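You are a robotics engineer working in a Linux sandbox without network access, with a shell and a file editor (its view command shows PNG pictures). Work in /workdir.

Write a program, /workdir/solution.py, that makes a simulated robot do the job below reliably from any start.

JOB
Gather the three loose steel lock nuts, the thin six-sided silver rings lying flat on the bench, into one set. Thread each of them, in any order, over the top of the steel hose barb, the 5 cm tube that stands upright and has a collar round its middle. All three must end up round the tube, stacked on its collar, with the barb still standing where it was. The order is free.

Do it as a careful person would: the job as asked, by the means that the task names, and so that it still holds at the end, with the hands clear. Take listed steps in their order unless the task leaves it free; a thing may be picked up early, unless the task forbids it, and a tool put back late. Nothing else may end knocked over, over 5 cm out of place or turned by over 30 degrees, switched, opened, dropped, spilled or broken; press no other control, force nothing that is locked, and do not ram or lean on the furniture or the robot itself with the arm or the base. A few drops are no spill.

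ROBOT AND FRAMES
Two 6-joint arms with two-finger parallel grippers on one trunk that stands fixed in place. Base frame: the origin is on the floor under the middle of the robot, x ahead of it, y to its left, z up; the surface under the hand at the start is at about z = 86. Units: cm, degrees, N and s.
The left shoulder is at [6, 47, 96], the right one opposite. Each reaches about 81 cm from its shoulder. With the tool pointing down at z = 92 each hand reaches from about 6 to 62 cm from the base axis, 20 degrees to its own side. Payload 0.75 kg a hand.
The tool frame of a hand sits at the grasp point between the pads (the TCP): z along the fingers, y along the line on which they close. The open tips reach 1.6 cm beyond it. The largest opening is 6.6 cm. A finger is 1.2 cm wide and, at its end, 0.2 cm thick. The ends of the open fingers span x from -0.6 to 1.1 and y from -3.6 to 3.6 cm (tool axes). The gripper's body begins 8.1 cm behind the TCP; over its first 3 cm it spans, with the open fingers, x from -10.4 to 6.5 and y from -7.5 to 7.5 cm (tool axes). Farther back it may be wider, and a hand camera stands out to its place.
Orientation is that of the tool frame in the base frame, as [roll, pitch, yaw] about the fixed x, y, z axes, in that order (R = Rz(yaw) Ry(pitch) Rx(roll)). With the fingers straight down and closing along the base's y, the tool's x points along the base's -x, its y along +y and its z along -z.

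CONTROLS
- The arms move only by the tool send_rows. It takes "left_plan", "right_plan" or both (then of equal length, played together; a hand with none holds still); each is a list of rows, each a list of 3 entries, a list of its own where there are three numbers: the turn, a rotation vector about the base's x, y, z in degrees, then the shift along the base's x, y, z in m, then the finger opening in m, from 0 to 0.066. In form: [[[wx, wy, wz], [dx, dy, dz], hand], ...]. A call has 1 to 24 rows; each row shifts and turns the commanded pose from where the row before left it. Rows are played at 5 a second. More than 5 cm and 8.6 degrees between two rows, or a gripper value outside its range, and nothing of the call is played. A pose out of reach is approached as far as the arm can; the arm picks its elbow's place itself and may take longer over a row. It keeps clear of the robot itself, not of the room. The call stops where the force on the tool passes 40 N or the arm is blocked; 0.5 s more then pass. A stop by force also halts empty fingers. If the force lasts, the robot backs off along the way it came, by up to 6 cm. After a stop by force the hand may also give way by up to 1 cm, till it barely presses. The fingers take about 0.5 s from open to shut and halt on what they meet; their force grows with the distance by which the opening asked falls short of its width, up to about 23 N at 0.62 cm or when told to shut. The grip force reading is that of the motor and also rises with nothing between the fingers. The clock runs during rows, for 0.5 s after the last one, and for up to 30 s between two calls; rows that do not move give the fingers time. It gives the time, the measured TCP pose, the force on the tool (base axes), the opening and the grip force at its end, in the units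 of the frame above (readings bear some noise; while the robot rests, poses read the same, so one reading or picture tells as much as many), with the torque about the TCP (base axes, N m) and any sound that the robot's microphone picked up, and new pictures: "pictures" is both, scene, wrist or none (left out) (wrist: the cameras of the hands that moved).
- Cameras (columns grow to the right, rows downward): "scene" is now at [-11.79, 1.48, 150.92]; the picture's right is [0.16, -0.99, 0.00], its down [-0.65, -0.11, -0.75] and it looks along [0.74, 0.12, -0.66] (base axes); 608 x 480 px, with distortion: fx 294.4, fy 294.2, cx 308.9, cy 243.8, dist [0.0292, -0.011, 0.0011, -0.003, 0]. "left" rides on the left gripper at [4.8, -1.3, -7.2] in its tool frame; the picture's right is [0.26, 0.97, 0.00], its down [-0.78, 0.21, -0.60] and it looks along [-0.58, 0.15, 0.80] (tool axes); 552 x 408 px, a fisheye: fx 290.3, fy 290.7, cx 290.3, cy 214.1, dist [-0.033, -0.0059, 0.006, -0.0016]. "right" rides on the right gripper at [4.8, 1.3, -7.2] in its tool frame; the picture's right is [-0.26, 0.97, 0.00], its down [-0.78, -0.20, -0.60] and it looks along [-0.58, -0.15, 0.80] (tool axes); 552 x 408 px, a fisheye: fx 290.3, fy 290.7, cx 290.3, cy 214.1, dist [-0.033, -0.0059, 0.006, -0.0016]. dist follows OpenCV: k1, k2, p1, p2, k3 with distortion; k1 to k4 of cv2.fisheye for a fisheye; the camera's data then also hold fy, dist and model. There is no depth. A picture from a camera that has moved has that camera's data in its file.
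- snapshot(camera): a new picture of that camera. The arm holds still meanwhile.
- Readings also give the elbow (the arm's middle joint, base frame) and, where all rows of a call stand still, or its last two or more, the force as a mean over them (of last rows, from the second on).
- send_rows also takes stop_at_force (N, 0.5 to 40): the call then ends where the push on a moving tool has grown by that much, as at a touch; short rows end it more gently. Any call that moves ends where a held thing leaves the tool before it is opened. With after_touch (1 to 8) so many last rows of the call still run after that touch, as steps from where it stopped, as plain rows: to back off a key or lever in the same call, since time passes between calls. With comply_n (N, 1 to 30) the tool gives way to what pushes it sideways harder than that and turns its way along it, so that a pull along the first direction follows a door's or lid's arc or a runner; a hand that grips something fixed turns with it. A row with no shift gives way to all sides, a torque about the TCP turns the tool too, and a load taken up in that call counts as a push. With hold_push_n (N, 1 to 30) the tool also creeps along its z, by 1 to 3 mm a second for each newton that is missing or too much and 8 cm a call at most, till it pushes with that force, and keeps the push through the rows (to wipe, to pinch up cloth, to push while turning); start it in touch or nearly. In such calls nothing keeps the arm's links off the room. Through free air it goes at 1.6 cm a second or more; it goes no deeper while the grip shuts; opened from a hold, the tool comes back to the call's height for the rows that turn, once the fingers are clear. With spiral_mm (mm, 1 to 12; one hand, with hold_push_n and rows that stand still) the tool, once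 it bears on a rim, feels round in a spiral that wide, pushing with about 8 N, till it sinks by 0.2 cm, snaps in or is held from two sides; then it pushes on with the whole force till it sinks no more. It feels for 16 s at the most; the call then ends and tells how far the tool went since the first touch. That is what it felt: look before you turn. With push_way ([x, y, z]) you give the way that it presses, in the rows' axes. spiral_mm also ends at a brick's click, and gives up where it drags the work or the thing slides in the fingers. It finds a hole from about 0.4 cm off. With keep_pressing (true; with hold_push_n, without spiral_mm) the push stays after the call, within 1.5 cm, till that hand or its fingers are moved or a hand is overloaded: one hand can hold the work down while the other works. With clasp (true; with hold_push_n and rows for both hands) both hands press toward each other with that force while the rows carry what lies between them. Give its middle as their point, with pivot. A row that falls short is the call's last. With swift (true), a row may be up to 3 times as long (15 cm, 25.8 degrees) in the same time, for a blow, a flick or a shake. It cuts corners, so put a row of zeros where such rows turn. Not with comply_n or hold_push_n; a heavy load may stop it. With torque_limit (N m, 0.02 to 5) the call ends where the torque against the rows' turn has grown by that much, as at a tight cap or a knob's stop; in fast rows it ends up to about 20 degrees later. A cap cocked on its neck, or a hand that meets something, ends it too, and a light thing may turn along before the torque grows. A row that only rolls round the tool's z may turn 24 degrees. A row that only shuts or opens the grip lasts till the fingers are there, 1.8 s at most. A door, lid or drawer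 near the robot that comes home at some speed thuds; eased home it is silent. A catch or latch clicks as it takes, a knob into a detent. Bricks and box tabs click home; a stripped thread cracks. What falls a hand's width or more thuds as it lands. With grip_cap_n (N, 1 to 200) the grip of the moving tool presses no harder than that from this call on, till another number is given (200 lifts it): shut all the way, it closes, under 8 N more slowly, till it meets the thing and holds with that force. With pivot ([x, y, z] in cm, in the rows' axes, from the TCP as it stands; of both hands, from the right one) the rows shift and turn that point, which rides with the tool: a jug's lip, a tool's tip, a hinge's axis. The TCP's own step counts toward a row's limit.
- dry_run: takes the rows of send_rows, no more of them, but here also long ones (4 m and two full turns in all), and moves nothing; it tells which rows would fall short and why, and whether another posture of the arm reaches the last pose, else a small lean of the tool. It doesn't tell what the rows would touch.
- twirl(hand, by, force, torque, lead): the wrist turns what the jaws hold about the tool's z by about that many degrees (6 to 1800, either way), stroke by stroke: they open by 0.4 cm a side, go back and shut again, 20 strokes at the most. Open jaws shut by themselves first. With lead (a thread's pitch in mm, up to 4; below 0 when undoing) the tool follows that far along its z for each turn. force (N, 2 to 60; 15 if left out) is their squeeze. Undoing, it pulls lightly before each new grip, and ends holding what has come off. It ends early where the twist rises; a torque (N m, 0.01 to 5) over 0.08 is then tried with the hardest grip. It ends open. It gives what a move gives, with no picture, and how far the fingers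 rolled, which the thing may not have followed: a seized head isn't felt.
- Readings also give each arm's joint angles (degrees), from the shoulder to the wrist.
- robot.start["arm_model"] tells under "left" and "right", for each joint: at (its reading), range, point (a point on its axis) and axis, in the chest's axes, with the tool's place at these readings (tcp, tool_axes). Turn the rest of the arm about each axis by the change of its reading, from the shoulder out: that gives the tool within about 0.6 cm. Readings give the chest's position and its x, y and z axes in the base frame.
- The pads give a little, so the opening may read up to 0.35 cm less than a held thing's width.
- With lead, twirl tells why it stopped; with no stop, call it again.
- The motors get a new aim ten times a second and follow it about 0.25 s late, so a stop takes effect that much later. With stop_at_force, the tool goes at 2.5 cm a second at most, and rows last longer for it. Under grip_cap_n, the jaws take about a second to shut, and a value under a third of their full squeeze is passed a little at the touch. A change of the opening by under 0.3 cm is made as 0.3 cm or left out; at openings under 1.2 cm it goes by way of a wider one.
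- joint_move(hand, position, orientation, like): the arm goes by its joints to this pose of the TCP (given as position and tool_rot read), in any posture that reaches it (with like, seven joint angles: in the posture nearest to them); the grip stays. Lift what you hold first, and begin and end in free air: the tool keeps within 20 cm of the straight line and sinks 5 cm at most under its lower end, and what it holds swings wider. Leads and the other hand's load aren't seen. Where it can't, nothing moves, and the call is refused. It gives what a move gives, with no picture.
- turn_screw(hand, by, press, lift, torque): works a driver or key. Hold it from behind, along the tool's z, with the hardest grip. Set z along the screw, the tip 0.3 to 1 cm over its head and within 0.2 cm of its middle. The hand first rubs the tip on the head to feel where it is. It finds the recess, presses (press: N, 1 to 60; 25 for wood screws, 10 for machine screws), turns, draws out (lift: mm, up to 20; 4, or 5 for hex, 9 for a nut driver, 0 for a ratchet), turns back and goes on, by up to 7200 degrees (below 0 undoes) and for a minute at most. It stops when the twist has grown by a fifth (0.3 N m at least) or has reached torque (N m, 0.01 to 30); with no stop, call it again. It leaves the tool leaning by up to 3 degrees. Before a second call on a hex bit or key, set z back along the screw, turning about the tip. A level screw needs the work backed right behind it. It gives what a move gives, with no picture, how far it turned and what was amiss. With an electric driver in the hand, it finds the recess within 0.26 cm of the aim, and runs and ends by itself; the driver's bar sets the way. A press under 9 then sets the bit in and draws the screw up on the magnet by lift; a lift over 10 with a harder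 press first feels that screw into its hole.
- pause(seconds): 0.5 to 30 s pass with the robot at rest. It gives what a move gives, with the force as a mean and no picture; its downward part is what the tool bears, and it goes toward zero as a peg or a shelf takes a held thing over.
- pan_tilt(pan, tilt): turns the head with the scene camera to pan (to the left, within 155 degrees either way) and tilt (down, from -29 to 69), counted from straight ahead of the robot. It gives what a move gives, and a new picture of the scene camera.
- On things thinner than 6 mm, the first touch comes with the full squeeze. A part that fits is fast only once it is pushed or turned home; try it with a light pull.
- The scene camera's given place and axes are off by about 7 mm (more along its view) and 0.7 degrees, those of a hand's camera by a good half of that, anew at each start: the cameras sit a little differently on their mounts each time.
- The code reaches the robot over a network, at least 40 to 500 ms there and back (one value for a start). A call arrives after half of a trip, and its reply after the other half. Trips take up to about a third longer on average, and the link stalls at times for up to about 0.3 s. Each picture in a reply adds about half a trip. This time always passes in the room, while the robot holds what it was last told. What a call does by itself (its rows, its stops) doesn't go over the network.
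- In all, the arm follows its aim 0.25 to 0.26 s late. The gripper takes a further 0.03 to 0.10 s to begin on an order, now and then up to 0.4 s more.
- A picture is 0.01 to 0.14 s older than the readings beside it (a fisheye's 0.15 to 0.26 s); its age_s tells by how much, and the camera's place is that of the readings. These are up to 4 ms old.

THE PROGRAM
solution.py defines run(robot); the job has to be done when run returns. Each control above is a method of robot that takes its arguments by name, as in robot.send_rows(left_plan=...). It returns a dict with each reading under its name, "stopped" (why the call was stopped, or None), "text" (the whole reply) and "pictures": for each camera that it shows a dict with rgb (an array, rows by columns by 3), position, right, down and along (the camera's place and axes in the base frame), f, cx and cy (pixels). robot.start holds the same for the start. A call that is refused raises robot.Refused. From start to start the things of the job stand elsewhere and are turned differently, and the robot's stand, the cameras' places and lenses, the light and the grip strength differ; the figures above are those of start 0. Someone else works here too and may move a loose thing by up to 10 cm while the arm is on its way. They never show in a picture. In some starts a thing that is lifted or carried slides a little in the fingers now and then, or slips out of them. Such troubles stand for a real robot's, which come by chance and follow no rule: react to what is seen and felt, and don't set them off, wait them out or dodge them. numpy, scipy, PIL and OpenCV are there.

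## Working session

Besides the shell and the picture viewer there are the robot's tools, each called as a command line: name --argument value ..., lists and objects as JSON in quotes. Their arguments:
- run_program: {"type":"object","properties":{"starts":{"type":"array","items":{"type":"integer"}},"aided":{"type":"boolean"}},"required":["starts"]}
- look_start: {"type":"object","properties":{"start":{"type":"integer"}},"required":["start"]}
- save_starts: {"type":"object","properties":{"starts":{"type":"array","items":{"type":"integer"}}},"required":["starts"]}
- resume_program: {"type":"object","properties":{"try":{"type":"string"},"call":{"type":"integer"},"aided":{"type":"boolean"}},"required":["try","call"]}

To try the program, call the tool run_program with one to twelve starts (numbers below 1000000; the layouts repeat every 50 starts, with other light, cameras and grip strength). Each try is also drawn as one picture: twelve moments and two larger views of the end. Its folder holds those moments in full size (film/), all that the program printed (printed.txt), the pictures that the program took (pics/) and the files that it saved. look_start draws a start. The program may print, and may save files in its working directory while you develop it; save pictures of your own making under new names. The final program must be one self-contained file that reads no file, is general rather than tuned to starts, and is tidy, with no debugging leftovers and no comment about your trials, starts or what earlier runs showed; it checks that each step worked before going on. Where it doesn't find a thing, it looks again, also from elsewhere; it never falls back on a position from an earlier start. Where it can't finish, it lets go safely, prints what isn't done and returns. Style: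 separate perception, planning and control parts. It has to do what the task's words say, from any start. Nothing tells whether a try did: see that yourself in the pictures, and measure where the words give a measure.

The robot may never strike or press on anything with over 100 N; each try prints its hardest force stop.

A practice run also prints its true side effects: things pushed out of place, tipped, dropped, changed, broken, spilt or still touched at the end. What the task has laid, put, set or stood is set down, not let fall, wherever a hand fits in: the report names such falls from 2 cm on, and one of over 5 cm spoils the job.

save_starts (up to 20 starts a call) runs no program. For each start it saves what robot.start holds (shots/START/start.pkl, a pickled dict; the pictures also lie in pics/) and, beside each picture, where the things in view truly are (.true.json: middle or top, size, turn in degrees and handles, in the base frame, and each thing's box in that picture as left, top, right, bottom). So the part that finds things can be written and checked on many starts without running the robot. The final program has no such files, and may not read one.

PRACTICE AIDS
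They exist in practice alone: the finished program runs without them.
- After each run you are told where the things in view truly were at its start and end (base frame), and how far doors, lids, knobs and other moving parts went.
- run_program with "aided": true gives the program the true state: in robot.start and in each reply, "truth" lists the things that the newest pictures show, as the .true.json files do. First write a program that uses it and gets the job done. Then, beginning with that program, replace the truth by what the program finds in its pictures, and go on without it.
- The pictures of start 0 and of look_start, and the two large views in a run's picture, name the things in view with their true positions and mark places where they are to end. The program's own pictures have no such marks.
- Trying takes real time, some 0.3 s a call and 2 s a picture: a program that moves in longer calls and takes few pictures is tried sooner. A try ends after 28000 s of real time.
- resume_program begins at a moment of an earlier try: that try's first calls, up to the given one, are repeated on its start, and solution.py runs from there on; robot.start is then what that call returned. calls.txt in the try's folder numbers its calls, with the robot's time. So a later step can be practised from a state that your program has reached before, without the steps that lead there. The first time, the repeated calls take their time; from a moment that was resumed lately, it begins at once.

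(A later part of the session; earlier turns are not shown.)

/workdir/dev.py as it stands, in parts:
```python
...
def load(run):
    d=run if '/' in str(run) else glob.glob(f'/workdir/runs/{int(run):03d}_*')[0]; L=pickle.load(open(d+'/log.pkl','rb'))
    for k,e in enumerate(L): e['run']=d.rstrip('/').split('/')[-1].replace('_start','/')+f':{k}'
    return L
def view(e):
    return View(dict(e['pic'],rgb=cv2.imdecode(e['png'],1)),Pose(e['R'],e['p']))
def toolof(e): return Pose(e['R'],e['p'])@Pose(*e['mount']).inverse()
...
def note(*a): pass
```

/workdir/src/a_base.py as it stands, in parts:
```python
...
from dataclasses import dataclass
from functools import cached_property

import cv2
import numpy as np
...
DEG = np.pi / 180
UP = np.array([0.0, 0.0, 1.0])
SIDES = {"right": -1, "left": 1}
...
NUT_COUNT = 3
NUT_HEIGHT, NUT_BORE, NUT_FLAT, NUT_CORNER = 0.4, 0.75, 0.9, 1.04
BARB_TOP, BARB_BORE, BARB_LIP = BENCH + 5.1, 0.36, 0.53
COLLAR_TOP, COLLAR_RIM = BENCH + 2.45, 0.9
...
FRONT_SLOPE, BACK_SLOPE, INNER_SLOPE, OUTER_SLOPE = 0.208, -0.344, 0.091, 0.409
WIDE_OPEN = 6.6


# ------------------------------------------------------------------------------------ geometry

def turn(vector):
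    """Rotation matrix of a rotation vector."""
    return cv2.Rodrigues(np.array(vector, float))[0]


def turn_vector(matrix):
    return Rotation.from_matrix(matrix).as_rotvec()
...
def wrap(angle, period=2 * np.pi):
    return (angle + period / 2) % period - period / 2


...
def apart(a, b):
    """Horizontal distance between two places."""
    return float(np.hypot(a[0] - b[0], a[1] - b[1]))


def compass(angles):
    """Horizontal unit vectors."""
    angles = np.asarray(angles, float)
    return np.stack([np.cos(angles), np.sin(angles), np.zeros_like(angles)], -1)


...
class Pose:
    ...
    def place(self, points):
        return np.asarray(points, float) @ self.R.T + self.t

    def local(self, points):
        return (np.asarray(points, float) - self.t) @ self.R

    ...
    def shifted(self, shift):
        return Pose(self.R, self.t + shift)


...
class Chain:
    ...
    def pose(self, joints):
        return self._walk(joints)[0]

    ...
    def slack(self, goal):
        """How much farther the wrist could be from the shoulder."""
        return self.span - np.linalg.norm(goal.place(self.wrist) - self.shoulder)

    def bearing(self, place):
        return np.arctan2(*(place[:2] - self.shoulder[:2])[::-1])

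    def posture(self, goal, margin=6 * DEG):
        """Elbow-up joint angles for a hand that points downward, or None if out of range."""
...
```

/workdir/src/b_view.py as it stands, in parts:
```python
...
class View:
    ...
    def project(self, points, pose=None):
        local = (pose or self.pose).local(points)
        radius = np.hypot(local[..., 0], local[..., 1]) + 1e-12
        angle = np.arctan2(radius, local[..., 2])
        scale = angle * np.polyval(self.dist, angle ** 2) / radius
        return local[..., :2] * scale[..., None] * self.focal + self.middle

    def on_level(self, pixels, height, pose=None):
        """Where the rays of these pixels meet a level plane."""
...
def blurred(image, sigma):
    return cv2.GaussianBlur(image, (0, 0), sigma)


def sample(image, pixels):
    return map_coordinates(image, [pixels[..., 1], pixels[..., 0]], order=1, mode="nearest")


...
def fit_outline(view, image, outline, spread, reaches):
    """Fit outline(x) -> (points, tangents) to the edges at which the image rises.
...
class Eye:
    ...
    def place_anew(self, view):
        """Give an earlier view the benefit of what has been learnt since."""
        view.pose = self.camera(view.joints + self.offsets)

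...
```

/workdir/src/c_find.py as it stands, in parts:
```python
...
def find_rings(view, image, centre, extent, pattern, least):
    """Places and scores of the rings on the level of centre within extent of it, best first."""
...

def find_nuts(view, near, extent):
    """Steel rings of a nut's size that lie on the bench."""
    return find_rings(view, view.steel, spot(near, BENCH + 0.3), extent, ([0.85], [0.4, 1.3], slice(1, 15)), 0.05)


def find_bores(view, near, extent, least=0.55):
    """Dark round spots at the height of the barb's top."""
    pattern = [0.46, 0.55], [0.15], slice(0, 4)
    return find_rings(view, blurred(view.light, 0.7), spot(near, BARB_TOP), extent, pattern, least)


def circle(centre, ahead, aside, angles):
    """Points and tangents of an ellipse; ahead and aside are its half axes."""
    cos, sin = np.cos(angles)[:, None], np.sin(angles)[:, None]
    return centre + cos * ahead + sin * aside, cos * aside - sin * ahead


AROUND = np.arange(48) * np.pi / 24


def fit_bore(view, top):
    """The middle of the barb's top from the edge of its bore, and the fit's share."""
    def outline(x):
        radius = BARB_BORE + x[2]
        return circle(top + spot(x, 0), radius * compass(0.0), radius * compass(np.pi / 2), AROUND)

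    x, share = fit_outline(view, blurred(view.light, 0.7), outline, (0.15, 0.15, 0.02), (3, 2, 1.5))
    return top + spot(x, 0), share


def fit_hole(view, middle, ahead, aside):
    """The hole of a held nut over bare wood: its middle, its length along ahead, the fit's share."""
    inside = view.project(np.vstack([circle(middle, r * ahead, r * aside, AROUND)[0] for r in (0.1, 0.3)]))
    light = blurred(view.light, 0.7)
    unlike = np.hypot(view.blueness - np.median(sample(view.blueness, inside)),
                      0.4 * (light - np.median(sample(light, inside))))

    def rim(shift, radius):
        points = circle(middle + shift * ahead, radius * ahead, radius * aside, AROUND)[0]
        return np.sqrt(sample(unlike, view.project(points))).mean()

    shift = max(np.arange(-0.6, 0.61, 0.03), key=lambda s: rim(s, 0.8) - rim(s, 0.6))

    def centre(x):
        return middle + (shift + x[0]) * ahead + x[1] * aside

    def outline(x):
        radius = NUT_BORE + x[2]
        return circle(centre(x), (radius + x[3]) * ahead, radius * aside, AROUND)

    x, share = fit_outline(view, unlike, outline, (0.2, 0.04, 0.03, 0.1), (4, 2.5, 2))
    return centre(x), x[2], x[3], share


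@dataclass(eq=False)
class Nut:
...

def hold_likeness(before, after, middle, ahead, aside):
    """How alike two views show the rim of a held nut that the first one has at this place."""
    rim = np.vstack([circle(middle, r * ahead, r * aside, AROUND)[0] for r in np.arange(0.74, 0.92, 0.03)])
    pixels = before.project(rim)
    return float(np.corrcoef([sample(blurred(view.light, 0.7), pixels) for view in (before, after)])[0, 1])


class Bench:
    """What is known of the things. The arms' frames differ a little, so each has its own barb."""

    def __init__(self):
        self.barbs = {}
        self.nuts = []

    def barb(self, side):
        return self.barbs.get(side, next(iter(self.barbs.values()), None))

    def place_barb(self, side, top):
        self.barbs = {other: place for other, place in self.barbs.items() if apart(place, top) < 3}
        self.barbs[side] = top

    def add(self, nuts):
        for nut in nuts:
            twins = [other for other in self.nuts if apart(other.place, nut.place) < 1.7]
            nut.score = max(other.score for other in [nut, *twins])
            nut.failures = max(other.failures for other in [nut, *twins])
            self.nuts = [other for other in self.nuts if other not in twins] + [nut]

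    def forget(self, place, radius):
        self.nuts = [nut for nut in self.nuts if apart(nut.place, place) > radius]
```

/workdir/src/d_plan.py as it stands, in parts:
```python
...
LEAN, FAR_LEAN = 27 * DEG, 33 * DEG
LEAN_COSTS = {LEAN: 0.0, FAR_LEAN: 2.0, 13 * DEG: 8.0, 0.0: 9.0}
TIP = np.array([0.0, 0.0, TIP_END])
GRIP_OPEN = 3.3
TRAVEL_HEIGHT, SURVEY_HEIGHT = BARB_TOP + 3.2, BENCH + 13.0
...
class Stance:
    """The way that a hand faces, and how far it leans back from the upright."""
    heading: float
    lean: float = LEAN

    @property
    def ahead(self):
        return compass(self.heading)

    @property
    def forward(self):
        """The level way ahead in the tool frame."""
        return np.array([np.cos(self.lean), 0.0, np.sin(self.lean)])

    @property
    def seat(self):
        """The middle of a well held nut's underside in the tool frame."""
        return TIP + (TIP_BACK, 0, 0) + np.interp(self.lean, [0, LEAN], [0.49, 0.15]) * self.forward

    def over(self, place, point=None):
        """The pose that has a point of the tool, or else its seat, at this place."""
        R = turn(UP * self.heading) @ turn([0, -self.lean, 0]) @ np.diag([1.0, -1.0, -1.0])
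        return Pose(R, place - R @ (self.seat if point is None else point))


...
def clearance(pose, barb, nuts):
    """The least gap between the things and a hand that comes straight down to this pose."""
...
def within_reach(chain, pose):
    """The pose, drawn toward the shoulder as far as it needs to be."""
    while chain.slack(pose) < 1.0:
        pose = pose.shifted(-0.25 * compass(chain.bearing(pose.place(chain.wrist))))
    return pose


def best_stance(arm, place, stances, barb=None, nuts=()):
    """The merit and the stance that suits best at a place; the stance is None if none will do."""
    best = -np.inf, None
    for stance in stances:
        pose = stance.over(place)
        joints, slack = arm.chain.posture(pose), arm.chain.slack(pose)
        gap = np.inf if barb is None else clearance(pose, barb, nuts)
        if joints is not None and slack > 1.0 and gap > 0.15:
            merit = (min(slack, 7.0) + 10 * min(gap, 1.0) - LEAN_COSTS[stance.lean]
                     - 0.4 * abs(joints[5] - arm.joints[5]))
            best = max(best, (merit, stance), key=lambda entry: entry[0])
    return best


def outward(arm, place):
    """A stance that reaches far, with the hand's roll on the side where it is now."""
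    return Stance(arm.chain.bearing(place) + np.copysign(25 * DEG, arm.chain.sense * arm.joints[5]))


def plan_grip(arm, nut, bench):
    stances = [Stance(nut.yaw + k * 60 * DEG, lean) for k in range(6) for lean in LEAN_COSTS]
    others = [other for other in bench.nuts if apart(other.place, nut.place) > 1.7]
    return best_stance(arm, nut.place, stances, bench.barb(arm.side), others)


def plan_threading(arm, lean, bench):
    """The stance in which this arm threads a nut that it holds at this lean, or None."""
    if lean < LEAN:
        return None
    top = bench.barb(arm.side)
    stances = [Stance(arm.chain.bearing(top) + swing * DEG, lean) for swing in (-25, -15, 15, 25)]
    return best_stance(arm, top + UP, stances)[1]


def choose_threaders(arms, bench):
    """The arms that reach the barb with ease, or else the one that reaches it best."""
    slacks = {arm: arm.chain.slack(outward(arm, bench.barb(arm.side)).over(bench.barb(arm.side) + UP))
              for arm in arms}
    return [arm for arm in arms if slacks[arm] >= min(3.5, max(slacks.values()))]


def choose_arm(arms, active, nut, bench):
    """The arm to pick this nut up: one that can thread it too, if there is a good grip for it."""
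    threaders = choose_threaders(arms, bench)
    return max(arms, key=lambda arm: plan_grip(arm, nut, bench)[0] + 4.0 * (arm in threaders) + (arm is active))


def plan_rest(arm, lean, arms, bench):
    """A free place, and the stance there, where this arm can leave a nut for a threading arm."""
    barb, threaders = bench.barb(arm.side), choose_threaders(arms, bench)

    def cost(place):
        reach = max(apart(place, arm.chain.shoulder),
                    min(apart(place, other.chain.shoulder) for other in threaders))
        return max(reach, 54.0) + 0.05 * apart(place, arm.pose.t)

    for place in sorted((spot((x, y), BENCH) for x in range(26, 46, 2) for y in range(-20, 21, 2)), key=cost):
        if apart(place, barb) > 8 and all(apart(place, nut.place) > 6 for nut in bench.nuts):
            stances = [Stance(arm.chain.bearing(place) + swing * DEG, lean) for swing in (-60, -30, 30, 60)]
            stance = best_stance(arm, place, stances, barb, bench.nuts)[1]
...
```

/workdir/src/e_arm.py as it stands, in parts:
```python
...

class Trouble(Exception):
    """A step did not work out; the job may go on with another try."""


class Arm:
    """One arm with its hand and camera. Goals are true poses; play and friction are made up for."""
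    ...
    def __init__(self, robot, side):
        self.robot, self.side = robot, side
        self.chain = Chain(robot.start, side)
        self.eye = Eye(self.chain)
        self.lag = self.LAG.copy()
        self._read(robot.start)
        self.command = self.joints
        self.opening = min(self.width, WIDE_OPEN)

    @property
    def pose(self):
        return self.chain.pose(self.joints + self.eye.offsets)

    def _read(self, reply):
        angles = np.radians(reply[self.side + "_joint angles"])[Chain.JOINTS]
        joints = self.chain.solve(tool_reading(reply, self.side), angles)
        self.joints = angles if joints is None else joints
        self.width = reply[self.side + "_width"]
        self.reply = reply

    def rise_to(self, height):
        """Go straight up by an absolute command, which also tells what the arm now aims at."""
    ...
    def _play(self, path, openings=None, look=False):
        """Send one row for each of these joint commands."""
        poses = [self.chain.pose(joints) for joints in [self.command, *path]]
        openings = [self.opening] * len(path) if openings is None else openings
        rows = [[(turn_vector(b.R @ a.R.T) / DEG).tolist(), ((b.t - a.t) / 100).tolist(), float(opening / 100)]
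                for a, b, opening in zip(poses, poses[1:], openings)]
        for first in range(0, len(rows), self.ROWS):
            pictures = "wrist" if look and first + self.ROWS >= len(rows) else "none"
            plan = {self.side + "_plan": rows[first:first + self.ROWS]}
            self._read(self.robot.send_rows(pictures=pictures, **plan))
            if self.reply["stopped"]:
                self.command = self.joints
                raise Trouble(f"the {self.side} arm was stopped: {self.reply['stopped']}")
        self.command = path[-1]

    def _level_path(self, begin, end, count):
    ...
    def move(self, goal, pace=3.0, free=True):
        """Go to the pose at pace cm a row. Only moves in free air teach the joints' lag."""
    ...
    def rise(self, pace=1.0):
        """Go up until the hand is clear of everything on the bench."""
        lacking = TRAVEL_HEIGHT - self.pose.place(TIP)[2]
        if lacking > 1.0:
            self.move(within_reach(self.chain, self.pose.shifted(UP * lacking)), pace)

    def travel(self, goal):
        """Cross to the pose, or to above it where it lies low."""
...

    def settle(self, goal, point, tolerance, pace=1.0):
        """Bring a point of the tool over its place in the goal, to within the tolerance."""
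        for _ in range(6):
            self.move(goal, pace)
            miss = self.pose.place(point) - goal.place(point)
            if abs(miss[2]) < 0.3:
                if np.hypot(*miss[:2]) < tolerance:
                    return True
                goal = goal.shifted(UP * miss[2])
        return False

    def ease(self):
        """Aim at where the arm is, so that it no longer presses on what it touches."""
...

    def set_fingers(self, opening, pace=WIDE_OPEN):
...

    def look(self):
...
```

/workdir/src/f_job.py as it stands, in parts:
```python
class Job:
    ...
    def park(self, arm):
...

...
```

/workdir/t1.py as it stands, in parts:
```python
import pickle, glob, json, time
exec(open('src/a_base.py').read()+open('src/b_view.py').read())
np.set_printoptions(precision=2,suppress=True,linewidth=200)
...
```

```bash
cd /workdir; for d in runs/012_start72 runs/012_start77; do echo == $d; grep -B7 -A2 "held thing left" $d/printed.txt | cut -c1-150; done; grep -n "left the tool" runs/012_start72/calls.txt | head; tail -3 runs/012_start72/calls.txt | cut -c1-200; grep "LOOK" runs/012_start77/printed.txt | grep "'arb'" | sed 's/off.*w / /' | cut -c1-150
```

```text
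== runs/012_start72
 259.7 r pick       tip [21.25 -0.63 87.3 ] miss [ 0.02 -0.03  0.04] q [ 0.04 -0.04  0.21 -0.19 -0.35  0.26] w 3.29 [0.8, 2.0, 6.7]
 260.5 r LOOK 40 sight off [-0.    0.32 -0.47  1.47  0.76  2.24] ((99, 95), 0.22) [ 0.01 -0.01 -0.    0.   -0.02  0.  ] w 3.29 [('nut', 21.7, -0.9, 86
       seen [([21.29, -0.57], 0.43, 0.085, 23)]
 262.4 r settle     tip [21.26 -0.65 86.83] miss [-0.01 -0.07 -0.03] q [-0.14 -0.12  0.08  0.27 -0.39 -0.25] w 3.29 [0.2, -0.1, 5.7]
 264.4 r pick       tip [21.28 -0.49 86.17] miss [0.01 0.09 0.31] q [-0.02  0.19  0.34 -0.15 -0.4   0.24] w 3.25 [-1.2, 7.8, 12.6]
 271.0 r pick       tip [21.27 -0.59 87.85] miss [ 0.01 -0.01 -0.22] q [ 0.01 -0.32  0.11 -0.04 -0.05 -0.04] w 1.71 [-0.1, -0.5, -10.3]
 273.5 r rise       tip [21.24 -0.65 94.04] miss [-0.03 -0.06 -0.26] q [ 0.12  0.11 -0.64 -0.2   0.78  0.29] w 1.71 [-0.3, 0.0, -10.1]
Trying again: the right arm was stopped: stopped in row 7 (right hand): the held thing left the tool; the commanded pose is now the measured one
 281.5 r travel     tip [ 27.02 -11.9   98.08] miss [0.04 0.12 1.02] q [-0.27  1.01  0.46  0.58 -0.36 -0.51] w 6.58 [1.5, 0.3, -9.9]
 282.3 r LOOK 41 look_from off [-0.    0.31 -0.47  1.46  0.76  2.25] ((22, 22), 0.12) [-0.01  0.01  0.   -0.01  0.01 -0.  ] w 6.58 [('nut', 27.9, -10.
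--
 292.6 r LOOK 43 sight off [-0.    0.33 -0.48  1.45  0.79  2.22] ((83, 77), 0.2) [-0.01  0.01 -0.02 -0.01  0.02  0.03] w 3.29 [('nut', 27.9, -10.3, 86
       seen [([27.56, -9.96], 0.32, 0.066, 14)]
 295.1 r pick       tip [ 27.68 -10.02  87.27] miss [ 0.14 -0.05  0.01] q [-0.   -0.1   0.04  0.55 -0.19 -0.07] w 3.29 [0.0, 1.1, 6.2]
 295.9 r LOOK 44 sight off [-0.    0.32 -0.48  1.46  0.78  2.23] ((117, 112), 0.18) [-0.01 -0.01  0.01 -0.01 -0.03 -0.02] w 3.29 [('nut', 27.9, -10.3,
       seen [([27.57, -9.98], 0.36, 0.077, 15)]
 297.8 r settle     tip [27.53 -9.95 86.99] miss [-0.01  0.04  0.13] q [-0.07  0.12  0.09  0.01 -0.16 -0.17] w 3.29 [-0.6, 2.6, 7.3]
 300.0 r pick       tip [27.59 -9.95 86.12] miss [0.04 0.04 0.25] q [-0.05  0.33 -0.03  0.27 -0.06 -0.43] w 3.36 [-4.4, 5.6, 17.3]
Trying again: the right arm was stopped: stopped in row 6 (right hand): the held thing left the tool; the commanded pose is now the measured one
 312.5 r rise       tip [27.39 -9.81 94.32] miss [-0.11  0.18  0.02] q [ 0.   -0.1   0.28 -0.59  0.04  0.08] w 3.29 [1.1, 0.0, -9.7]
 315.8 r travel     tip [ 28.98 -14.76  99.41] miss [0.   0.25 0.35] q [ 0.12  0.31  0.18 -0.56  0.52  0.2 ] w 6.58 [5.8, 14.0, 3.1]
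== runs/012_start77
 212.9 r settle     tip [ 36.56 -20.71  86.72] miss [ 0.07 -0.08 -0.15] q [ 0.21 -0.25 -0.01 -0.28  0.07  0.54] w 3.30 [8.1, 6.4, -0.5]
 214.2 r settle     tip [ 36.45 -20.7   86.65] miss [-0.04 -0.08 -0.07] q [ 0.08 -0.01 -0.13 -0.12  0.    0.09] w 3.30 [8.3, 4.0, -2.3]
 215.4 r settle     tip [ 36.36 -20.54  86.63] miss [-0.13  0.09 -0.02] q [-0.21  0.05 -0.13 -0.09  0.1   0.4 ] w 3.30 [-2.4, -4.0, 3.7]
 216.7 r settle     tip [ 36.52 -20.69  86.63] miss [ 0.03 -0.06 -0.  ] q [ 0.11  0.03 -0.05 -0.07  0.03  0.04] w 3.30 [-5.7, -3.0, 2.3]
 218.5 r pick       tip [ 36.53 -20.66  86.1 ] miss [ 0.04 -0.03  0.23] q [ 0.06  0.28  0.24  0.57 -0.53 -0.61] w 3.30 [0.6, -1.7, 13.0]
 225.4 r pick       tip [ 36.34 -20.89  87.51] miss [-0.15 -0.26 -0.55] q [ 0.03 -0.55 -0.21  0.69 -0.07 -0.98] w 1.70 [0.0, -0.2, -10.7]
 227.9 r rise       tip [ 36.12 -21.25  93.79] miss [-0.22 -0.36 -0.51] q [ 0.14 -0.15 -0.59  0.33 -0.14 -0.61] w 1.70 [0.9, 0.3, -9.8]
Trying again: the right arm was stopped: stopped in row 12 (right hand): the held thing left the tool; the commanded pose is now the measured one
 246.9 r travel     tip [56.13 -0.87 95.25] miss [0.09 0.14 0.95] q [-0.41  0.25  0.92  1.34 -0.4  -0.6 ] w 6.60 [4.5, 5.7, 5.1]
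 247.8 r LOOK 37 sight off [ 0.   -0.14  0.32 -0.2  -0.08  1.06] None  w 6.60 []
215 369.7 s send_rows
216 370.6 s send_rows
217 373.9 s send_rows
 108.1 l LOOK 20 thread  1.73 [('arb', 27.2, 9.7, 88.6, 0), ('nut', 27.0, 12.4, 92.5, 0)]
 113.4 l LOOK 21 thread  1.73 [('arb', 27.2, 9.7, 88.6, 0), ('nut', 27.2, 9.7, 91.9, 1)]
 122.2 l LOOK 22 enter  1.73 [('arb', 27.2, 9.7, 88.6, 0), ('nut', 27.3, 9.7, 90.4, 0)]
 127.7 l LOOK 23 seat  1.73 [('arb', 27.2, 9.7, 88.6, 0), ('nut', 27.1, 9.7, 88.7, 1)]
 140.6 l LOOK 25 sight  6.60 [('nut', 31.1, 11.5, 86.2, 0), ('arb', 27.2, 9.7, 88.6, 0), ('nut', 27.1, 9.7, 88.6, 0)]
 146.6 l LOOK 26 sight  3.30 [('nut', 31.1, 11.5, 86.2, 0), ('arb', 27.2, 9.7, 88.6, 0), ('nut', 27.1, 9.7, 88.6, 0)]
 149.8 l LOOK 27 sight  3.30 [('nut', 31.1, 11.5, 86.2, 0), ('arb', 27.2, 9.7, 88.6, 0), ('nut', 27.1, 9.7, 88.6, 0)]
 169.4 l LOOK 29 thread  1.70 [('nut', 26.9, 12.4, 92.5, 0), ('arb', 27.2, 9.7, 88.6, 0), ('nut', 27.1, 9.7, 88.6, 0)]
 172.2 l LOOK 30 thread  1.70 [('nut', 27.2, 9.7, 91.8, 0), ('arb', 27.2, 9.7, 88.6, 0), ('nut', 27.1, 9.7, 88.6, 0)]
 179.2 l LOOK 31 enter  1.70 [('nut', 27.2, 9.6, 90.4, 0), ('arb', 27.2, 9.7, 88.6, 0), ('nut', 27.1, 9.7, 88.6, 0)]
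 184.1 l LOOK 32 seat  1.70 [('nut', 27.3, 9.6, 89.3, 0), ('arb', 27.2, 9.7, 88.6, 0), ('nut', 27.1, 9.7, 88.6, 0)]
 358.3 r LOOK 57 thread  1.73 [('nut', 27.3, 9.6, 89.0, 0), ('arb', 27.2, 9.7, 88.6, 0), ('nut', 25.9, 7.6, 92.1, 0), ('nut', 27.1, 9.7, 88.6, 0)]
 361.1 r LOOK 58 thread  1.73 [('nut', 27.3, 9.6, 89.0, 0), ('arb', 27.2, 9.7, 88.6, 0), ('nut', 27.2, 9.8, 91.8, 0), ('nut', 27.1, 9.7, 88.6, 0)]
 368.5 r LOOK 59 enter  1.73 [('nut', 27.3, 9.6, 89.0, 0), ('arb', 27.2, 9.7, 88.6, 0), ('nut', 27.2, 9.7, 90.3, 0), ('nut', 27.1, 9.7, 88.6, 0)]
 372.7 r LOOK 60 seat  1.73 [('nut', 27.4, 9.8, 89.0, 4), ('arb', 27.3, 9.9, 88.6, 4), ('nut', 27.2, 9.7, 89.6, 0), ('nut', 27.2, 9.9, 88.7, 4)]
```

```bash
cd /workdir; cat > t11.py <<'E'
from dev import *
for d in sys.argv[1:]:
  L=load(d)
  for k,e in enumerate(L):
    if e['who']!='enter': continue
    out=[]
    b=view(L[k-2]); t=toolof(L[k-1]).place(Stance(0).seat)
    top=fit_bore(b,find_bores(b,t,1,.3)[0][0])[0]
    for j in (k-3,k-2,k-1,k,k+1):
        v=view(L[j]); F=find_bores(v,top,.8,.1); G=[s for p,s in find_bores(v,top,3.5,.1) if apart(p,top)>.8]
        if not F: out.append('none'); continue
        p,sh=fit_bore(v,F[0][0]); out.append(f"{F[0][1]:.2f}/{max(G+[0]):.2f} s{sh:.2f} d{apart(p,top):.2f}")
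    print(e['run'],' | '.join(out))
E
python t11.py runs/011* runs/012*
```

```text
011/6:34 1.46/0.00 s0.90 d0.05 | 1.34/0.22 s0.94 d0.00 | 1.10/0.26 s0.96 d0.04 | 0.98/0.19 s0.37 d0.15 | 0.92/0.13 s0.98 d0.05
011/6:43 1.29/0.13 s0.88 d0.04 | 1.39/0.20 s0.90 d0.00 | 0.99/0.23 s1.00 d0.02 | 0.90/0.23 s0.96 d0.06 | 0.85/0.29 s0.92 d0.04
011/6:53 1.36/0.11 s0.85 d0.01 | 1.35/0.13 s0.85 d0.00 | 0.94/0.29 s0.94 d0.02 | 0.86/0.00 s1.00 d0.02 | 0.82/0.00 s0.96 d0.04
012/50:26 1.36/0.10 s1.00 d0.01 | 1.31/0.16 s1.00 d0.00 | 1.17/0.32 s0.46 d0.18 | 1.24/0.35 s0.83 d0.02 | 1.01/0.34 s0.71 d0.11
012/50:35 1.30/0.00 s1.00 d0.01 | 1.25/0.00 s1.00 d0.00 | 1.17/0.32 s0.73 d0.09 | 1.21/0.29 s0.42 d0.20 | 0.86/0.31 s0.43 d0.13
012/50:44 1.45/0.00 s1.00 d0.03 | 1.30/0.00 s1.00 d0.00 | 1.24/0.39 s0.79 d0.23 | 1.22/0.39 s0.92 d0.01 | 1.06/0.46 s0.85 d0.02
012/57:35 1.50/0.00 s1.00 d0.04 | 1.71/0.41 s1.00 d0.00 | 1.29/0.41 s0.96 d0.03 | 1.34/0.40 s0.61 d0.06 | 1.23/0.22 s0.48 d0.21
012/57:44 1.86/0.00 s1.00 d0.04 | 1.74/0.46 s1.00 d0.00 | 1.38/0.36 s1.00 d0.03 | 1.06/0.36 s0.62 d0.11 | 1.37/0.24 s0.28 d0.26
012/57:88 1.70/0.00 s1.00 d0.01 | 1.66/0.34 s1.00 d0.00 | 1.46/0.40 s0.52 d0.20 | 1.06/0.29 s0.42 d0.18 | 1.21/0.27 s0.36 d0.28
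012/72:26 1.53/0.15 s1.00 d0.01 | 1.42/0.00 s1.00 d0.00 | 1.19/0.27 s0.56 d0.10 | 0.84/0.27 s0.54 d0.18 | 0.75/0.22 s0.98 d0.02
012/72:35 1.51/0.16 s1.00 d0.02 | 1.29/0.00 s1.00 d0.00 | 1.13/0.28 s0.56 d0.13 | 0.95/0.23 s0.45 d0.12 | 0.88/0.28 s1.00 d0.01
012/72:52 1.42/0.00 s1.00 d0.03 | 1.44/0.00 s1.00 d0.00 | 1.17/0.25 s0.56 d0.14 | 0.95/0.20 s0.66 d0.21 | 0.78/0.29 s0.48 d0.18
012/77:22 1.53/0.12 s1.00 d0.05 | 1.48/0.00 s1.00 d0.00 | 1.06/0.18 s0.92 d0.04 | 1.14/0.14 s1.00 d0.05 | 1.03/0.23 s1.00 d0.07
012/77:31 1.37/0.00 s1.00 d0.01 | 1.37/0.00 s1.00 d0.00 | 1.08/0.20 s0.92 d0.02 | 0.93/0.17 s1.00 d0.03 | 1.07/0.17 s1.00 d0.04
012/77:59 1.43/0.00 s1.00 d0.03 | 1.51/0.00 s1.00 d0.00 | 1.23/0.33 s0.94 d0.01 | 1.25/0.36 s1.00 d0.02 | 1.40/0.35 s0.94 d0.04
```

```bash
cd /workdir; cp -r src src_v1; python - <<'E'
import re
p='src/c_find.py'; s=open(p).read()
a=s.index('def find_nuts'); b=s.index('def circle')
s=s[:a]+'''def find_nuts(view, near, extent):
    """Steel rings of a nut's size that lie on the bench and show the wood inside them."""
    def level(place, radius):
        return np.median(sample(view.steel, view.project(place + radius * compass(AROUND))))

    pattern = [0.78, 0.88], [0.4, 1.3], slice(1, 9)
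    rings = find_rings(view, view.steel, spot(near, BENCH + 0.3), extent, pattern, 0.04)
    return [(place, score) for place, score in rings if level(place, 0.85) - level(place, 0.58) > 0.4 * score]


def find_bores(view, near, extent, least=0.55):
    """Dark round spots at the height of the barb's top."""
    pattern = [0.46, 0.55], [0.15], slice(0, 4)
    return find_rings(view, blurred(view.light, 0.7), spot(near, BARB_TOP), extent, pattern, least)


'''+s[b:]
s=s.replace('''AROUND = np.arange(48) * np.pi / 24


''','')
s='AROUND = np.arange(48) * np.pi / 24\n\n\n'+s
a=s.index('def fit_bore'); b=s.index('def fit_hole')
s=s[:a]+'''def fit_bore(view, near, extent):
    """The middle of the barb's top from the edge of its bore, or None if no bore shows there."""
    for top, _ in find_bores(view, near, extent):
        def outline(x):
            radius = BARB_BORE + x[2]
            return circle(top + spot(x, 0), radius * compass(0.0), radius * compass(np.pi / 2), AROUND)

        x, share = fit_outline(view, blurred(view.light, 0.7), outline, (0.15, 0.15, 0.02), (3, 2, 1.5))
        note("bore", top, _, x, share)  # DEV
        if share > 0.5:
            return top + spot(x, 0)
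    return None


'''+s[b:]
a=s.index('@dataclass(eq=False)')
s=s[:a]+'''def hold_likeness(before, after, middle, ahead, aside):
    """How alike two views show the rim of a held nut that the first one has at this place."""
    rim = np.vstack([circle(middle, r * ahead, r * aside, AROUND)[0] for r in np.arange(0.74, 0.92, 0.03)])
    pixels = before.project(rim)
    return float(np.corrcoef([sample(blurred(view.light, 0.7), pixels) for view in (before, after)])[0, 1])


@dataclass(eq=False)
class Nut:
    """A loose nut: the middle of its underside, the direction of a corner, how plainly it showed."""
    place: np.ndarray
    yaw: float
    score: float
    corners: float


def footprint(view, height):
    """The middle and radius of the part of a level that the camera sees steeply enough."""
    return view.pose.t, 0.85 * (view.pose.t[2] - height)


def loose_nuts(view, barb):
    """The nuts on the bench in this view; rings that the barb covers are left out."""
    barb = next((top for top, _ in find_bores(view, barb, 2.0)), barb)
    nuts = []
    for place, score in find_nuts(view, *footprint(view, BENCH)):
        pixel = view.project(place)
        if min(apart(view.on_level(pixel, z), barb) for z in np.linspace(BENCH, BARB_TOP, 12)) < 1.0:
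            continue
        rim = sample(view.steel, view.project(place + 0.97 * compass(AROUND)))
        wave = np.mean(rim * np.exp(6j * AROUND))
        nuts.append(Nut(spot(place, BENCH), np.angle(wave) / 6, score, abs(wave)))
    return nuts


def barb_guesses(views):
    """Dark spots that may be the barb's top; those that many views show plainly come first."""
    found = [entry for view in views for entry in find_bores(view, *footprint(view, BARB_TOP), least=0.7)]

    def support(entry):
        return sum(score for place, score in found if apart(place, entry[0]) < 0.5)

    return [place for place, _ in sorted(found, key=support, reverse=True)]


class Bench:
    """What is known of the things: the barb's top, the loose nuts, and where nuts were tried for."""

    SAME = 1.7

    def __init__(self):
        self.barb = None
        self.nuts = []
        self.tried = []

    def add(self, nuts):
        for nut in nuts:
            self.forget(nut.place)
            self.nuts.append(nut)

    def forget(self, place):
        self.nuts = self.others(place)

    def others(self, place):
        return [nut for nut in self.nuts if apart(nut.place, place) > self.SAME]

    def tries(self, nut):
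        return sum(apart(place, nut.place) < self.SAME for place in self.tried)

    def promising(self):
        return [nut for nut in self.nuts if self.tries(nut) < 3]


'''
open(p,'w').write(s)

p='src/d_plan.py'; s=open(p).read()
s=s.replace("merit = (min(slack, 7.0) + 10 * min(gap, 1.0) - LEAN_COSTS[stance.lean]\n                     - 0.4 * abs(joints[5] - arm.joints[5]))",
 "merit = (min(slack, 7.0) + 10 * min(gap, 1.0) + 1.5 * min(gap, 3.0)\n                     - LEAN_COSTS[stance.lean] - 0.4 * abs(joints[5] - arm.joints[5]))")
a=s.index('def plan_grip')
s=s[:a]+'''def plan_grip(arm, nut, bench):
    stances = [Stance(nut.yaw + k * 60 * DEG, lean) for k in range(6) for lean in LEAN_COSTS]
    return best_stance(arm, nut.place, stances, bench.barb, bench.others(nut.place))


def plan_lift(place, barb):
    """Where a nut is lifted to first: up, and out from under the barb's collar."""
    distance = apart(place, barb)
    return place + spot(place - barb, 0) * max(0.0, 3.5 / distance - 1) + UP * 2


def plan_threading(arm, lean, barb):
    """The stance in which this arm threads a nut that it holds at this lean, or None."""
    if lean < LEAN:
        return None
    stances = [Stance(arm.chain.bearing(barb) + swing * DEG, lean) for swing in (-25, -15, 15, 25)]
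    return best_stance(arm, barb + UP, stances)[1]


def choose_threaders(arms, barb):
    """The arms that reach the barb with ease, or else the one that reaches it best."""
    slacks = {arm: arm.chain.slack(outward(arm, barb).over(barb + UP)) for arm in arms}
    return [arm for arm in arms if slacks[arm] >= min(3.5, max(slacks.values()))]


def choose_nut(arm, bench):
    """A plain nut that has seldom been tried for, on this arm's side."""
    return max(bench.nuts, key=lambda nut: min(nut.score, 0.12) - 0.03 * bench.tries(nut)
               - 0.0002 * apart(nut.place, arm.chain.shoulder))


def choose_arm(arms, active, nut, bench):
    """The arm to pick this nut up: one that can thread it too, if there is a good grip for it."""
    threaders = choose_threaders(arms, bench.barb)

    def merit(arm):
        grip = max(plan_grip(arm, nut, bench)[0], -apart(nut.place, arm.chain.shoulder))
        return grip + 4.0 * (arm in threaders) + (arm is active)

    return max(arms, key=merit)


def plan_rest(arm, lean, arms, bench):
    """A free place, and the stance there, where this arm can leave a nut for a threading arm."""
    threaders = choose_threaders(arms, bench.barb)

    def cost(place):
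        reach = max(apart(place, arm.chain.shoulder),
                    min(apart(place, other.chain.shoulder) for other in threaders))
        return max(reach, 54.0) + 0.05 * apart(place, arm.pose.t)

    for place in sorted((spot((x, y), BENCH) for x in range(26, 40, 2) for y in range(-24, 25, 2)), key=cost):
        if apart(place, bench.barb) > 8 and all(apart(place, nut.place) > 6 for nut in bench.nuts):
            stances = [Stance(arm.chain.bearing(place) + swing * DEG, lean) for swing in (-60, -30, 30, 60)]
            stance = best_stance(arm, place, stances, bench.barb, bench.nuts)[1]
            if stance and clearance(stance.over(place), bench.barb, bench.nuts) > 2.5:
                return place, stance
    raise Trouble("there is no free place to set the nut down")


def survey_stations(side):
    """Where an arm looks first; the short steps at the outset serve its calibration."""
    return [spot((x, y * SIDES[side]), SURVEY_HEIGHT)
            for x, y in [(35, 22), (35, 17), (30, 17), (23, 21), (23, 5), (35, 4), (47, 5), (47, 21)]]


def search_stations(near, attempt):
    """Places to look from for a missing thing: round where it was, then all over the bench."""
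    ring = near + 7 * compass(np.arange(4) * np.pi / 2 + attempt)
    x0, y0 = [(0, 0), (5, 6), (2, 3)][attempt % 3]
    grid = [np.array([x + x0, y + y0]) for x in (21, 31, 41, 51) for y in range(-42, 43, 12)]
    grid.sort(key=lambda place: apart(place, near) + 10 * (place[1] * near[1] < 0))
    return [spot((max(place[0], 21), place[1]), SURVEY_HEIGHT - 2 * (attempt % 2))
            for place in [near, *ring, *grid]]


'''
open(p,'w').write(s)

p='src/a_base.py'; s=open(p).read()
s=s.replace('''WIDE_OPEN = 6.6

''','''WIDE_OPEN = 6.6


class Trouble(Exception):
    """A step did not work out; the job may go on with another try."""


class Stuck(Exception):
    """There is no way to go on."""

''')
open(p,'w').write(s)

p='src/e_arm.py'; s=open(p).read()
s=s.replace('''class Trouble(Exception):
    """A step did not work out; the job may go on with another try."""


''','')
s=s.replace('''        self.opening = min(self.width, WIDE_OPEN)

''','''        self.opening = min(self.width, WIDE_OPEN)
        self.grip = None

''')
s=s.replace('''    def _read(self, reply):''','''    @property
    def holding(self):
        """Whether the fingers have been shut and stand as far apart as a nut's flats."""
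        return self.opening < NUT_FLAT and abs(self.width - HELD_WIDTH) < 0.15

    def _read(self, reply):''')
s=s.replace('''                raise Trouble(f"the {self.side} arm was stopped: {self.reply['stopped']}")
        self.command = path[-1]
''','''                raise Trouble(f"the {self.side} arm was stopped: {self.reply['stopped']}")
            self.command = path[:first + self.ROWS][-1]
''')
s=s.replace('''        for _ in range(6):
            self.move(goal, pace)
            miss = self.pose.place(point) - goal.place(point)
            if abs(miss[2]) < 0.3:
                if np.hypot(*miss[:2]) < tolerance:
                    return True
                goal = goal.shifted(UP * miss[2])
        return False
''','''        aim = goal
        for _ in range(7):
            self.move(aim, pace)
            miss = self.pose.place(point) - goal.place(point)
            if abs(miss[2]) < 0.3 and np.hypot(*miss[:2]) < tolerance:
                return True
            aim = goal.shifted(UP * np.clip(miss[2], -0.15, 0.15))
        return False
''')
s=s.rstrip()+'''


class Team:
    """Both arms. Only one of them works over the bench at a time; the other waits at its side."""

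    def __init__(self, robot):
        self.arms = [Arm(robot, side) for side in SIDES]
        self.arm = self.arms[0]

    def get_ready(self):
        for arm in self.arms:
            arm.rise_to(BENCH + 20)
        for arm in self.arms:
            arm.park()

    def use(self, arm):
        if arm is not self.arm:
            self.arm.park()
            self.arm = arm
        return arm

    def use_for(self, place):
        """Change arms if the other one is much better placed, unless this one holds a nut."""
        nearest = min(self.arms, key=lambda arm: apart(place, arm.chain.shoulder))
        keep = self.arm.holding or apart(place, self.arm.chain.shoulder) < 66
        return self.use(self.arm if keep else nearest)


'''
s=s.replace('''    def settle(self''','''    def park(self):
        place = np.array([27.0, 36.0 * SIDES[self.side], BENCH + 16])
        self.travel(outward(self, place).over(place))

    def settle(self''')
open(p,'w').write(s)
E
sed -i 's/^WIDE_OPEN = 6.6/WIDE_OPEN, HELD_WIDTH = 6.6, 1.73/' src/a_base.py
grep -h " w 1\.[0-9]*" -o runs/011*/printed.txt runs/012*/printed.txt | sort | uniq -c; grep -h "\"stopped\|stopped" runs/012_start72/printed.txt
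```

```text
     18  w 1.70
    116  w 1.71
     75  w 1.72
     66  w 1.73
      6  w 1.75
Trying again: the right arm was stopped: stopped in row 7 (right hand): the held thing left the tool; the commanded pose is now the measured one
Trying again: the right arm was stopped: stopped in row 6 (right hand): the held thing left the tool; the commanded pose is now the measured one
```

```bash
cd /workdir; rm src/f_job.py
sed -i 's/^WIDE_OPEN, HELD_WIDTH = 6.6, 1.73/WIDE_OPEN = 6.6/' src/a_base.py
python - <<'E'
p='/workdir/src/e_arm.py'; s=open(p).read()
s=s.replace("return self.opening < NUT_FLAT and abs(self.width - HELD_WIDTH) < 0.15","return self.opening < NUT_FLAT and -0.35 < self.width - 2 * NUT_FLAT < 0.07")
s=s.replace("        self.grip = None\n","")
open(p,'w').write(s)
E
cat > src/f_scout.py <<'E'
class Scout:
    """Carries the hands' cameras over the bench and notes what they show."""

    SEARCHES, NEAR = 3, 8.0

    def __init__(self, team, bench):
        self.team, self.bench = team, bench
        self.missed_at = np.array([35.0, 0.0, BENCH])
        self.vain_searches = 0

    def look_from(self, place):
        arm = self.team.arm
        if not arm.holding and arm.opening < WIDE_OPEN:
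            arm.set_fingers(WIDE_OPEN)
        arm.travel(outward(arm, place).over(place))
        return arm.look()

    def survey(self):
        views = []
        for arm in self.team.arms:
            self.team.use(arm)
            own = [self.look_from(place) for place in survey_stations(arm.side)]
            for view in own:
                arm.eye.place_anew(view)
            views += own
        self.locate_barb(barb_guesses(views))
        found = [nut for view in views for nut in loose_nuts(view, self.bench.barb)]
        self.bench.add(sorted(found, key=lambda nut: nut.score))
        note("map", self.bench.barb, [(n.place[:2].round(1).tolist(), round(n.score, 2), round(float(n.corners), 3)) for n in self.bench.nuts])  # DEV

    def search(self, near, attempt):
        """Give views of the whole bench one by one, the nearest to a place first."""
        for place in search_stations(near, attempt):
            arm = self.team.use_for(place)
            if can_look_from(arm, place):
                yield self.look_from(place)

    def confirm_barb(self, guess):
        """Look at a dark spot from two sides: only the barb's top stays at its place."""
        arm = self.team.use_for(guess)
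        places = [place for place in barb_stations(arm, guess) if can_look_from(arm, place)]
        views, top = [], guess
        for place, extent in zip(places, (3.0, 0.35)):
            views.append(self.look_from(place))
            top = fit_bore(views[-1], top, extent)
            if top is None:
                return False
        if len(views) < 2:
            return False
        self.bench.barb = top
        for view in views:
            self.bench.add(loose_nuts(view, top))
        return True

    def locate_barb(self, guesses):
        """Try these places for the barb, and then what a search turns up."""
        near = self.missed_at if self.bench.barb is None else self.bench.barb
        further = (barb_guesses([view])[:2] for attempt in range(2) for view in self.search(near, attempt))
        refuted = []
        for guess in chain(guesses[:8], chain.from_iterable(further)):
            if all(apart(guess, place) > 1.5 for place in refuted):
                note("guess", guess)  # DEV
                if self.confirm_barb(guess):
                    return
                refuted.append(guess)
        raise Stuck("the barb is not to be seen standing")

    def sight_barb(self, view, radius):
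        """The barb's top in this view. If it is not where it was, it is searched for."""
        top = fit_bore(view, self.bench.barb, radius)
        if top is None:
            self.locate_barb([self.bench.barb, *barb_guesses([view])])
            raise Trouble("the barb did not show where it was expected")
        self.bench.barb = top
        return top

    def mind_barb(self, view, place):
        """Make sure of the barb if it stands, or seems to, near a place where the hand will go down."""
        spots = [top for top, _ in find_bores(view, place, self.NEAR, least=0.9)]
        if spots or apart(self.bench.barb, place) < self.NEAR:
            self.locate_barb([self.bench.barb, *spots])

    def search_nut(self):
        """Look round until a nut is known that has not been tried for again and again."""
        while not self.bench.promising() and self.vain_searches < self.SEARCHES:
            for view in self.search(self.missed_at, self.vain_searches):
                self.bench.add(loose_nuts(view, self.bench.barb))
                if self.bench.promising():
                    return
            self.vain_searches += 1
        if not self.bench.nuts:
            raise Stuck("no further nut is to be seen")

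    def sight_nut(self, view, place, radius):
        """The nut that should lie at this place; what else the view shows is noted too."""
        for top, _ in find_bores(view, self.bench.barb, 0.8)[:1]:
            self.bench.barb = top
        seen = loose_nuts(view, self.bench.barb)
        note("seen", [(n.place[:2].round(2).tolist(), round(n.score, 2), round(float(n.corners), 3), round(n.yaw / DEG)) for n in seen])  # DEV
        self.bench.forget(place)
        self.bench.add(nut for nut in seen if apart(nut.place, place) > radius)
        near = [nut for nut in seen if apart(nut.place, place) <= radius and nut.corners > 0.012]
        self.bench.add(near)
        if not near:
            self.missed_at = place
            raise Trouble("no nut lies where one was expected")
        return min(near, key=lambda nut: apart(nut.place, place))

    def strays(self):
        """Loose nuts beside the barb, such as one that fell off its top."""
        return [nut for nut in self.bench.promising() if apart(nut.place, self.bench.barb) < self.NEAR]


E
cat > src/g_job.py <<'E'
class Job:
    """The steps of the job. Each checks its outcome and raises Trouble if that is not as meant."""

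    TRIES = 30

    def __init__(self, robot):
        self.setbacks = Trouble, robot.Refused
        self.team, self.bench = Team(robot), Bench()
        self.scout = Scout(self.team, self.bench)
        self.grip = None
        self.threaded = 0

    def run(self):
        try:
            self.persist(self.team.get_ready, 3)
            self.persist(self.scout.survey, 3)
            self.persist(self.gather, self.TRIES)
            print("All three nuts are on the barb.")
        except Stuck as reason:
            print(f"Not done: {reason}. {self.threaded} of {NUT_COUNT} nuts were threaded.")
        try:
            self.persist(self.withdraw, 3)
        except Stuck as reason:
            print(f"The hand is not back at its side: {reason}.")

    def persist(self, step, tries):
        for _ in range(tries):
            try:
                return step()
            except self.setbacks as setback:
                print(f"Trying again: {setback}.")
        raise Stuck("too much went wrong")

    def gather(self):
        """Take each nut to the barb, or first to a place from which it can be taken there."""
        self.free_hand()
        while self.threaded < NUT_COUNT or self.scout.strays():
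            self.scout.search_nut()
            nut = choose_nut(self.team.arm, self.bench)
            self.bench.tried.append(nut.place)
            arm = choose_arm(self.team.arms, self.team.arm, nut, self.bench)
            self.pick(arm, self.inspect(arm, nut))
            stance = plan_threading(arm, self.grip.lean, self.bench.barb)
            if not stance or arm not in choose_threaders(self.team.arms, self.bench.barb):
                raise Trouble("the nut has to be set down and taken anew")
            self.thread(arm, stance)

    def withdraw(self):
        self.free_hand()
        self.team.arm.park()

    def inspect(self, arm, nut):
        """See from above where the nut now lies and what stands near it."""
        self.team.use(arm).set_fingers(WIDE_OPEN)
        stance = plan_grip(arm, nut, self.bench)[1] or outward(arm, nut.place)
        arm.travel(stance.over(nut.place))
        view = arm.look()
        nut = self.scout.sight_nut(view, nut.place, 3.0)
        self.scout.mind_barb(view, nut.place)
        return nut

    def pick(self, arm, nut):
        stance = plan_grip(self.team.use(arm), nut, self.bench)[1]
        if stance is None:
            raise Trouble("there is no room to grip the nut")
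        note("grip", arm.side, nut.place, stance.heading / DEG, stance.lean / DEG, arm.chain.slack(stance.over(nut.place)), clearance(stance.over(nut.place), self.bench.barb, []))  # DEV
        arm.set_fingers(GRIP_OPEN)
        arm.travel(stance.over(nut.place))
        for height in (3.5, 1.2):
            arm.move(within_reach(arm.chain, stance.over(nut.place + UP * height)), 1.0)
            nut = self.scout.sight_nut(arm.look(), nut.place, 0.8)
            twist = wrap(nut.yaw - stance.heading, 60 * DEG)
            if abs(twist) > 10 * DEG:
                raise Trouble("the nut has turned")
            stance.heading += 0.6 * twist
        arm.settle(stance.over(nut.place + UP * 0.8), stance.seat, 0.08)
        arm.move(stance.over(nut.place - UP * 0.2), 0.2, free=False)
        arm.ease()
        arm.set_fingers(NUT_FLAT, 0.45)
        arm.set_fingers(0.0, 0.45)
        if not arm.holding:
            raise Trouble("the fingers did not close on the nut's flats")
        self.grip = stance
        self.bench.forget(nut.place)
        arm.move(within_reach(arm.chain, stance.over(plan_lift(nut.place, self.bench.barb))), 0.5, free=False)
        self.check_hold(arm)

    @staticmethod
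    def check_hold(arm):
        if not arm.holding:
            raise Trouble("the nut slipped out of the fingers")

    def measure_hold(self, arm, view, stance):
        """The middle of the held nut's underside in the tool frame."""
        self.check_hold(arm)
        expected = arm.pose.place(stance.seat) + UP * NUT_HEIGHT / 2
        middle, wider, longer, share = fit_hole(view, expected, stance.ahead, stance.aside)
        hole = arm.pose.local(middle - UP * NUT_HEIGHT / 2)
        note("hold", (hole - stance.seat) @ stance.forward, hole[1], wider, longer, share)  # DEV
        if share < 0.55 or longer < -0.09:
            raise Trouble("the nut does not lie level in the fingers")
        return hole

    def thread(self, arm, stance):
        arm.travel(stance.over(self.bench.barb - 4 * stance.ahead))
        top = self.scout.sight_barb(arm.look(), 3.0)
        for _ in range(4):
            arm.move(stance.over(top - 2.7 * stance.ahead + UP * 1.3), 1.0)
            before = arm.look()
            top, hole = self.scout.sight_barb(before, 0.8), self.measure_hold(arm, before, stance)
            rim = arm.pose.place(hole) + UP * NUT_HEIGHT, stance.ahead, stance.aside
            arm.settle(stance.over(top + UP * 0.9, hole), hole, 0.1)
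            above = arm.look()
            note("likeness", hold_likeness(before, above, *rim), find_bores(above, top, 0.4))  # DEV
            in_line = hold_likeness(before, above, *rim) > 0.85 and find_bores(above, top, 0.4)
            if in_line and self.enter(arm, stance, top, hole):
                return self.seat(arm, stance, top, hole)
        raise Trouble("the nut does not go over the barb")

    def enter(self, arm, stance, top, hole):
        """Lower the nut over the barb's top. True if the top then shows inside the nut, above it."""
        if arm.settle(stance.over(top + UP * 0.4, hole), hole, 0.08, 0.3):
            for depth in (0.2, 0.8):
                arm.move(stance.over(top - UP * depth, hole), 0.2, free=False)
            view, nut = arm.look(), arm.pose.place(hole)
            self.check_hold(arm)
            note("enter", nut - top, [(p - nut, s) for p, s in find_bores(view, nut, 0.9, 0.2)])  # DEV
            if nut[2] < top[2] - 0.45 and find_bores(view, nut, 0.45, least=0.45):
                return True
        arm.move(stance.over(top + UP * 1.3, hole), 0.4)
        return False

    def seat(self, arm, stance, top, hole):
        """Lead the nut down the tube, leave it on the stack, and see that the barb stands as before."""
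        stack = spot(top, COLLAR_TOP + min(self.threaded, NUT_COUNT - 1) * NUT_HEIGHT)
        self.grip = None
        self.threaded += 1
        arm.move(stance.over(stack + UP * 0.55, hole), 0.15, free=False)
        arm.look()  # DEV
        arm.set_fingers(GRIP_OPEN, 0.45)
        arm.move(stance.over(top + UP * 1.3, hole), 0.6)
        self.scout.locate_barb([top])

    def free_hand(self):
        """Set down what the hand still holds, open it and lift it."""
        arm = self.team.arm
        if self.grip and arm.holding:
            self.put_down(arm)
        elif self.grip:
            self.bench.add([Nut(spot(arm.pose.place(TIP), BENCH), self.grip.heading, 0.3, 0.0)])
        self.grip = None
        if arm.opening < GRIP_OPEN:
            arm.set_fingers(GRIP_OPEN, 0.45)
        arm.rise()

    def put_down(self, arm):
        place, stance = plan_rest(arm, self.grip.lean, self.team.arms, self.bench)
        arm.travel(stance.over(place))
        arm.move(stance.over(place + UP * 2.5), 1.5)
        arm.move(stance.over(place + UP * 0.8), 0.5)
        arm.move(stance.over(place - UP * 0.1), 0.2, free=False)
        arm.ease()
        self.check_hold(arm)
        self.grip = None
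        self.bench.add([Nut(place, stance.heading, 0.3, 0.0)])
        arm.set_fingers(GRIP_OPEN, 0.45)
        arm.move(stance.over(place + UP * 2.5), 0.6, free=False)
        self.scout.sight_nut(arm.look(), place, 1.5)


def run(robot):
    Job(robot).run()
E
python - <<'E'
p='/workdir/src/d_plan.py'; s=open(p).read()
s=s.replace('''    @property
    def forward(self):''','''    @property
    def aside(self):
        return compass(self.heading + np.pi / 2)

    @property
    def forward(self):''')
s=s.replace('''def survey_stations(side):''','''def can_look_from(arm, place):
    pose = outward(arm, place).over(place)
    near = within_reach(arm.chain, pose)
    return apart(near.t, pose.t) < 8 and arm.chain.posture(near) is not None


def barb_stations(arm, top):
    """Two places from which the camera sees the barb's top beyond the fingers."""
    stance = outward(arm, top)
    return [spot(top - 4 * stance.ahead + side * stance.aside, TRAVEL_HEIGHT) for side in (-3, 3)]


def survey_stations(side):''')
open(p,'w').write(s)
p='/workdir/src/a_base.py'; s=open(p).read()
s=s.replace("from functools import cached_property\n","from functools import cached_property\nfrom itertools import chain\n")
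open(p,'w').write(s)
E
grep -n "chain" src/*.py | grep -v "arm.chain\|self.chain\|other.chain" 
```

```text
src/a_base.py:9:from itertools import chain
src/b_view.py:174:    def __init__(self, chain):
src/d_plan.py:63:def within_reach(chain, pose):
src/d_plan.py:65:    while chain.slack(pose) < 1.0:
src/d_plan.py:66:        pose = pose.shifted(-0.25 * compass(chain.bearing(pose.place(chain.wrist))))
src/f_scout.py:60:        for guess in chain(guesses[:8], chain.from_iterable(further)):
```

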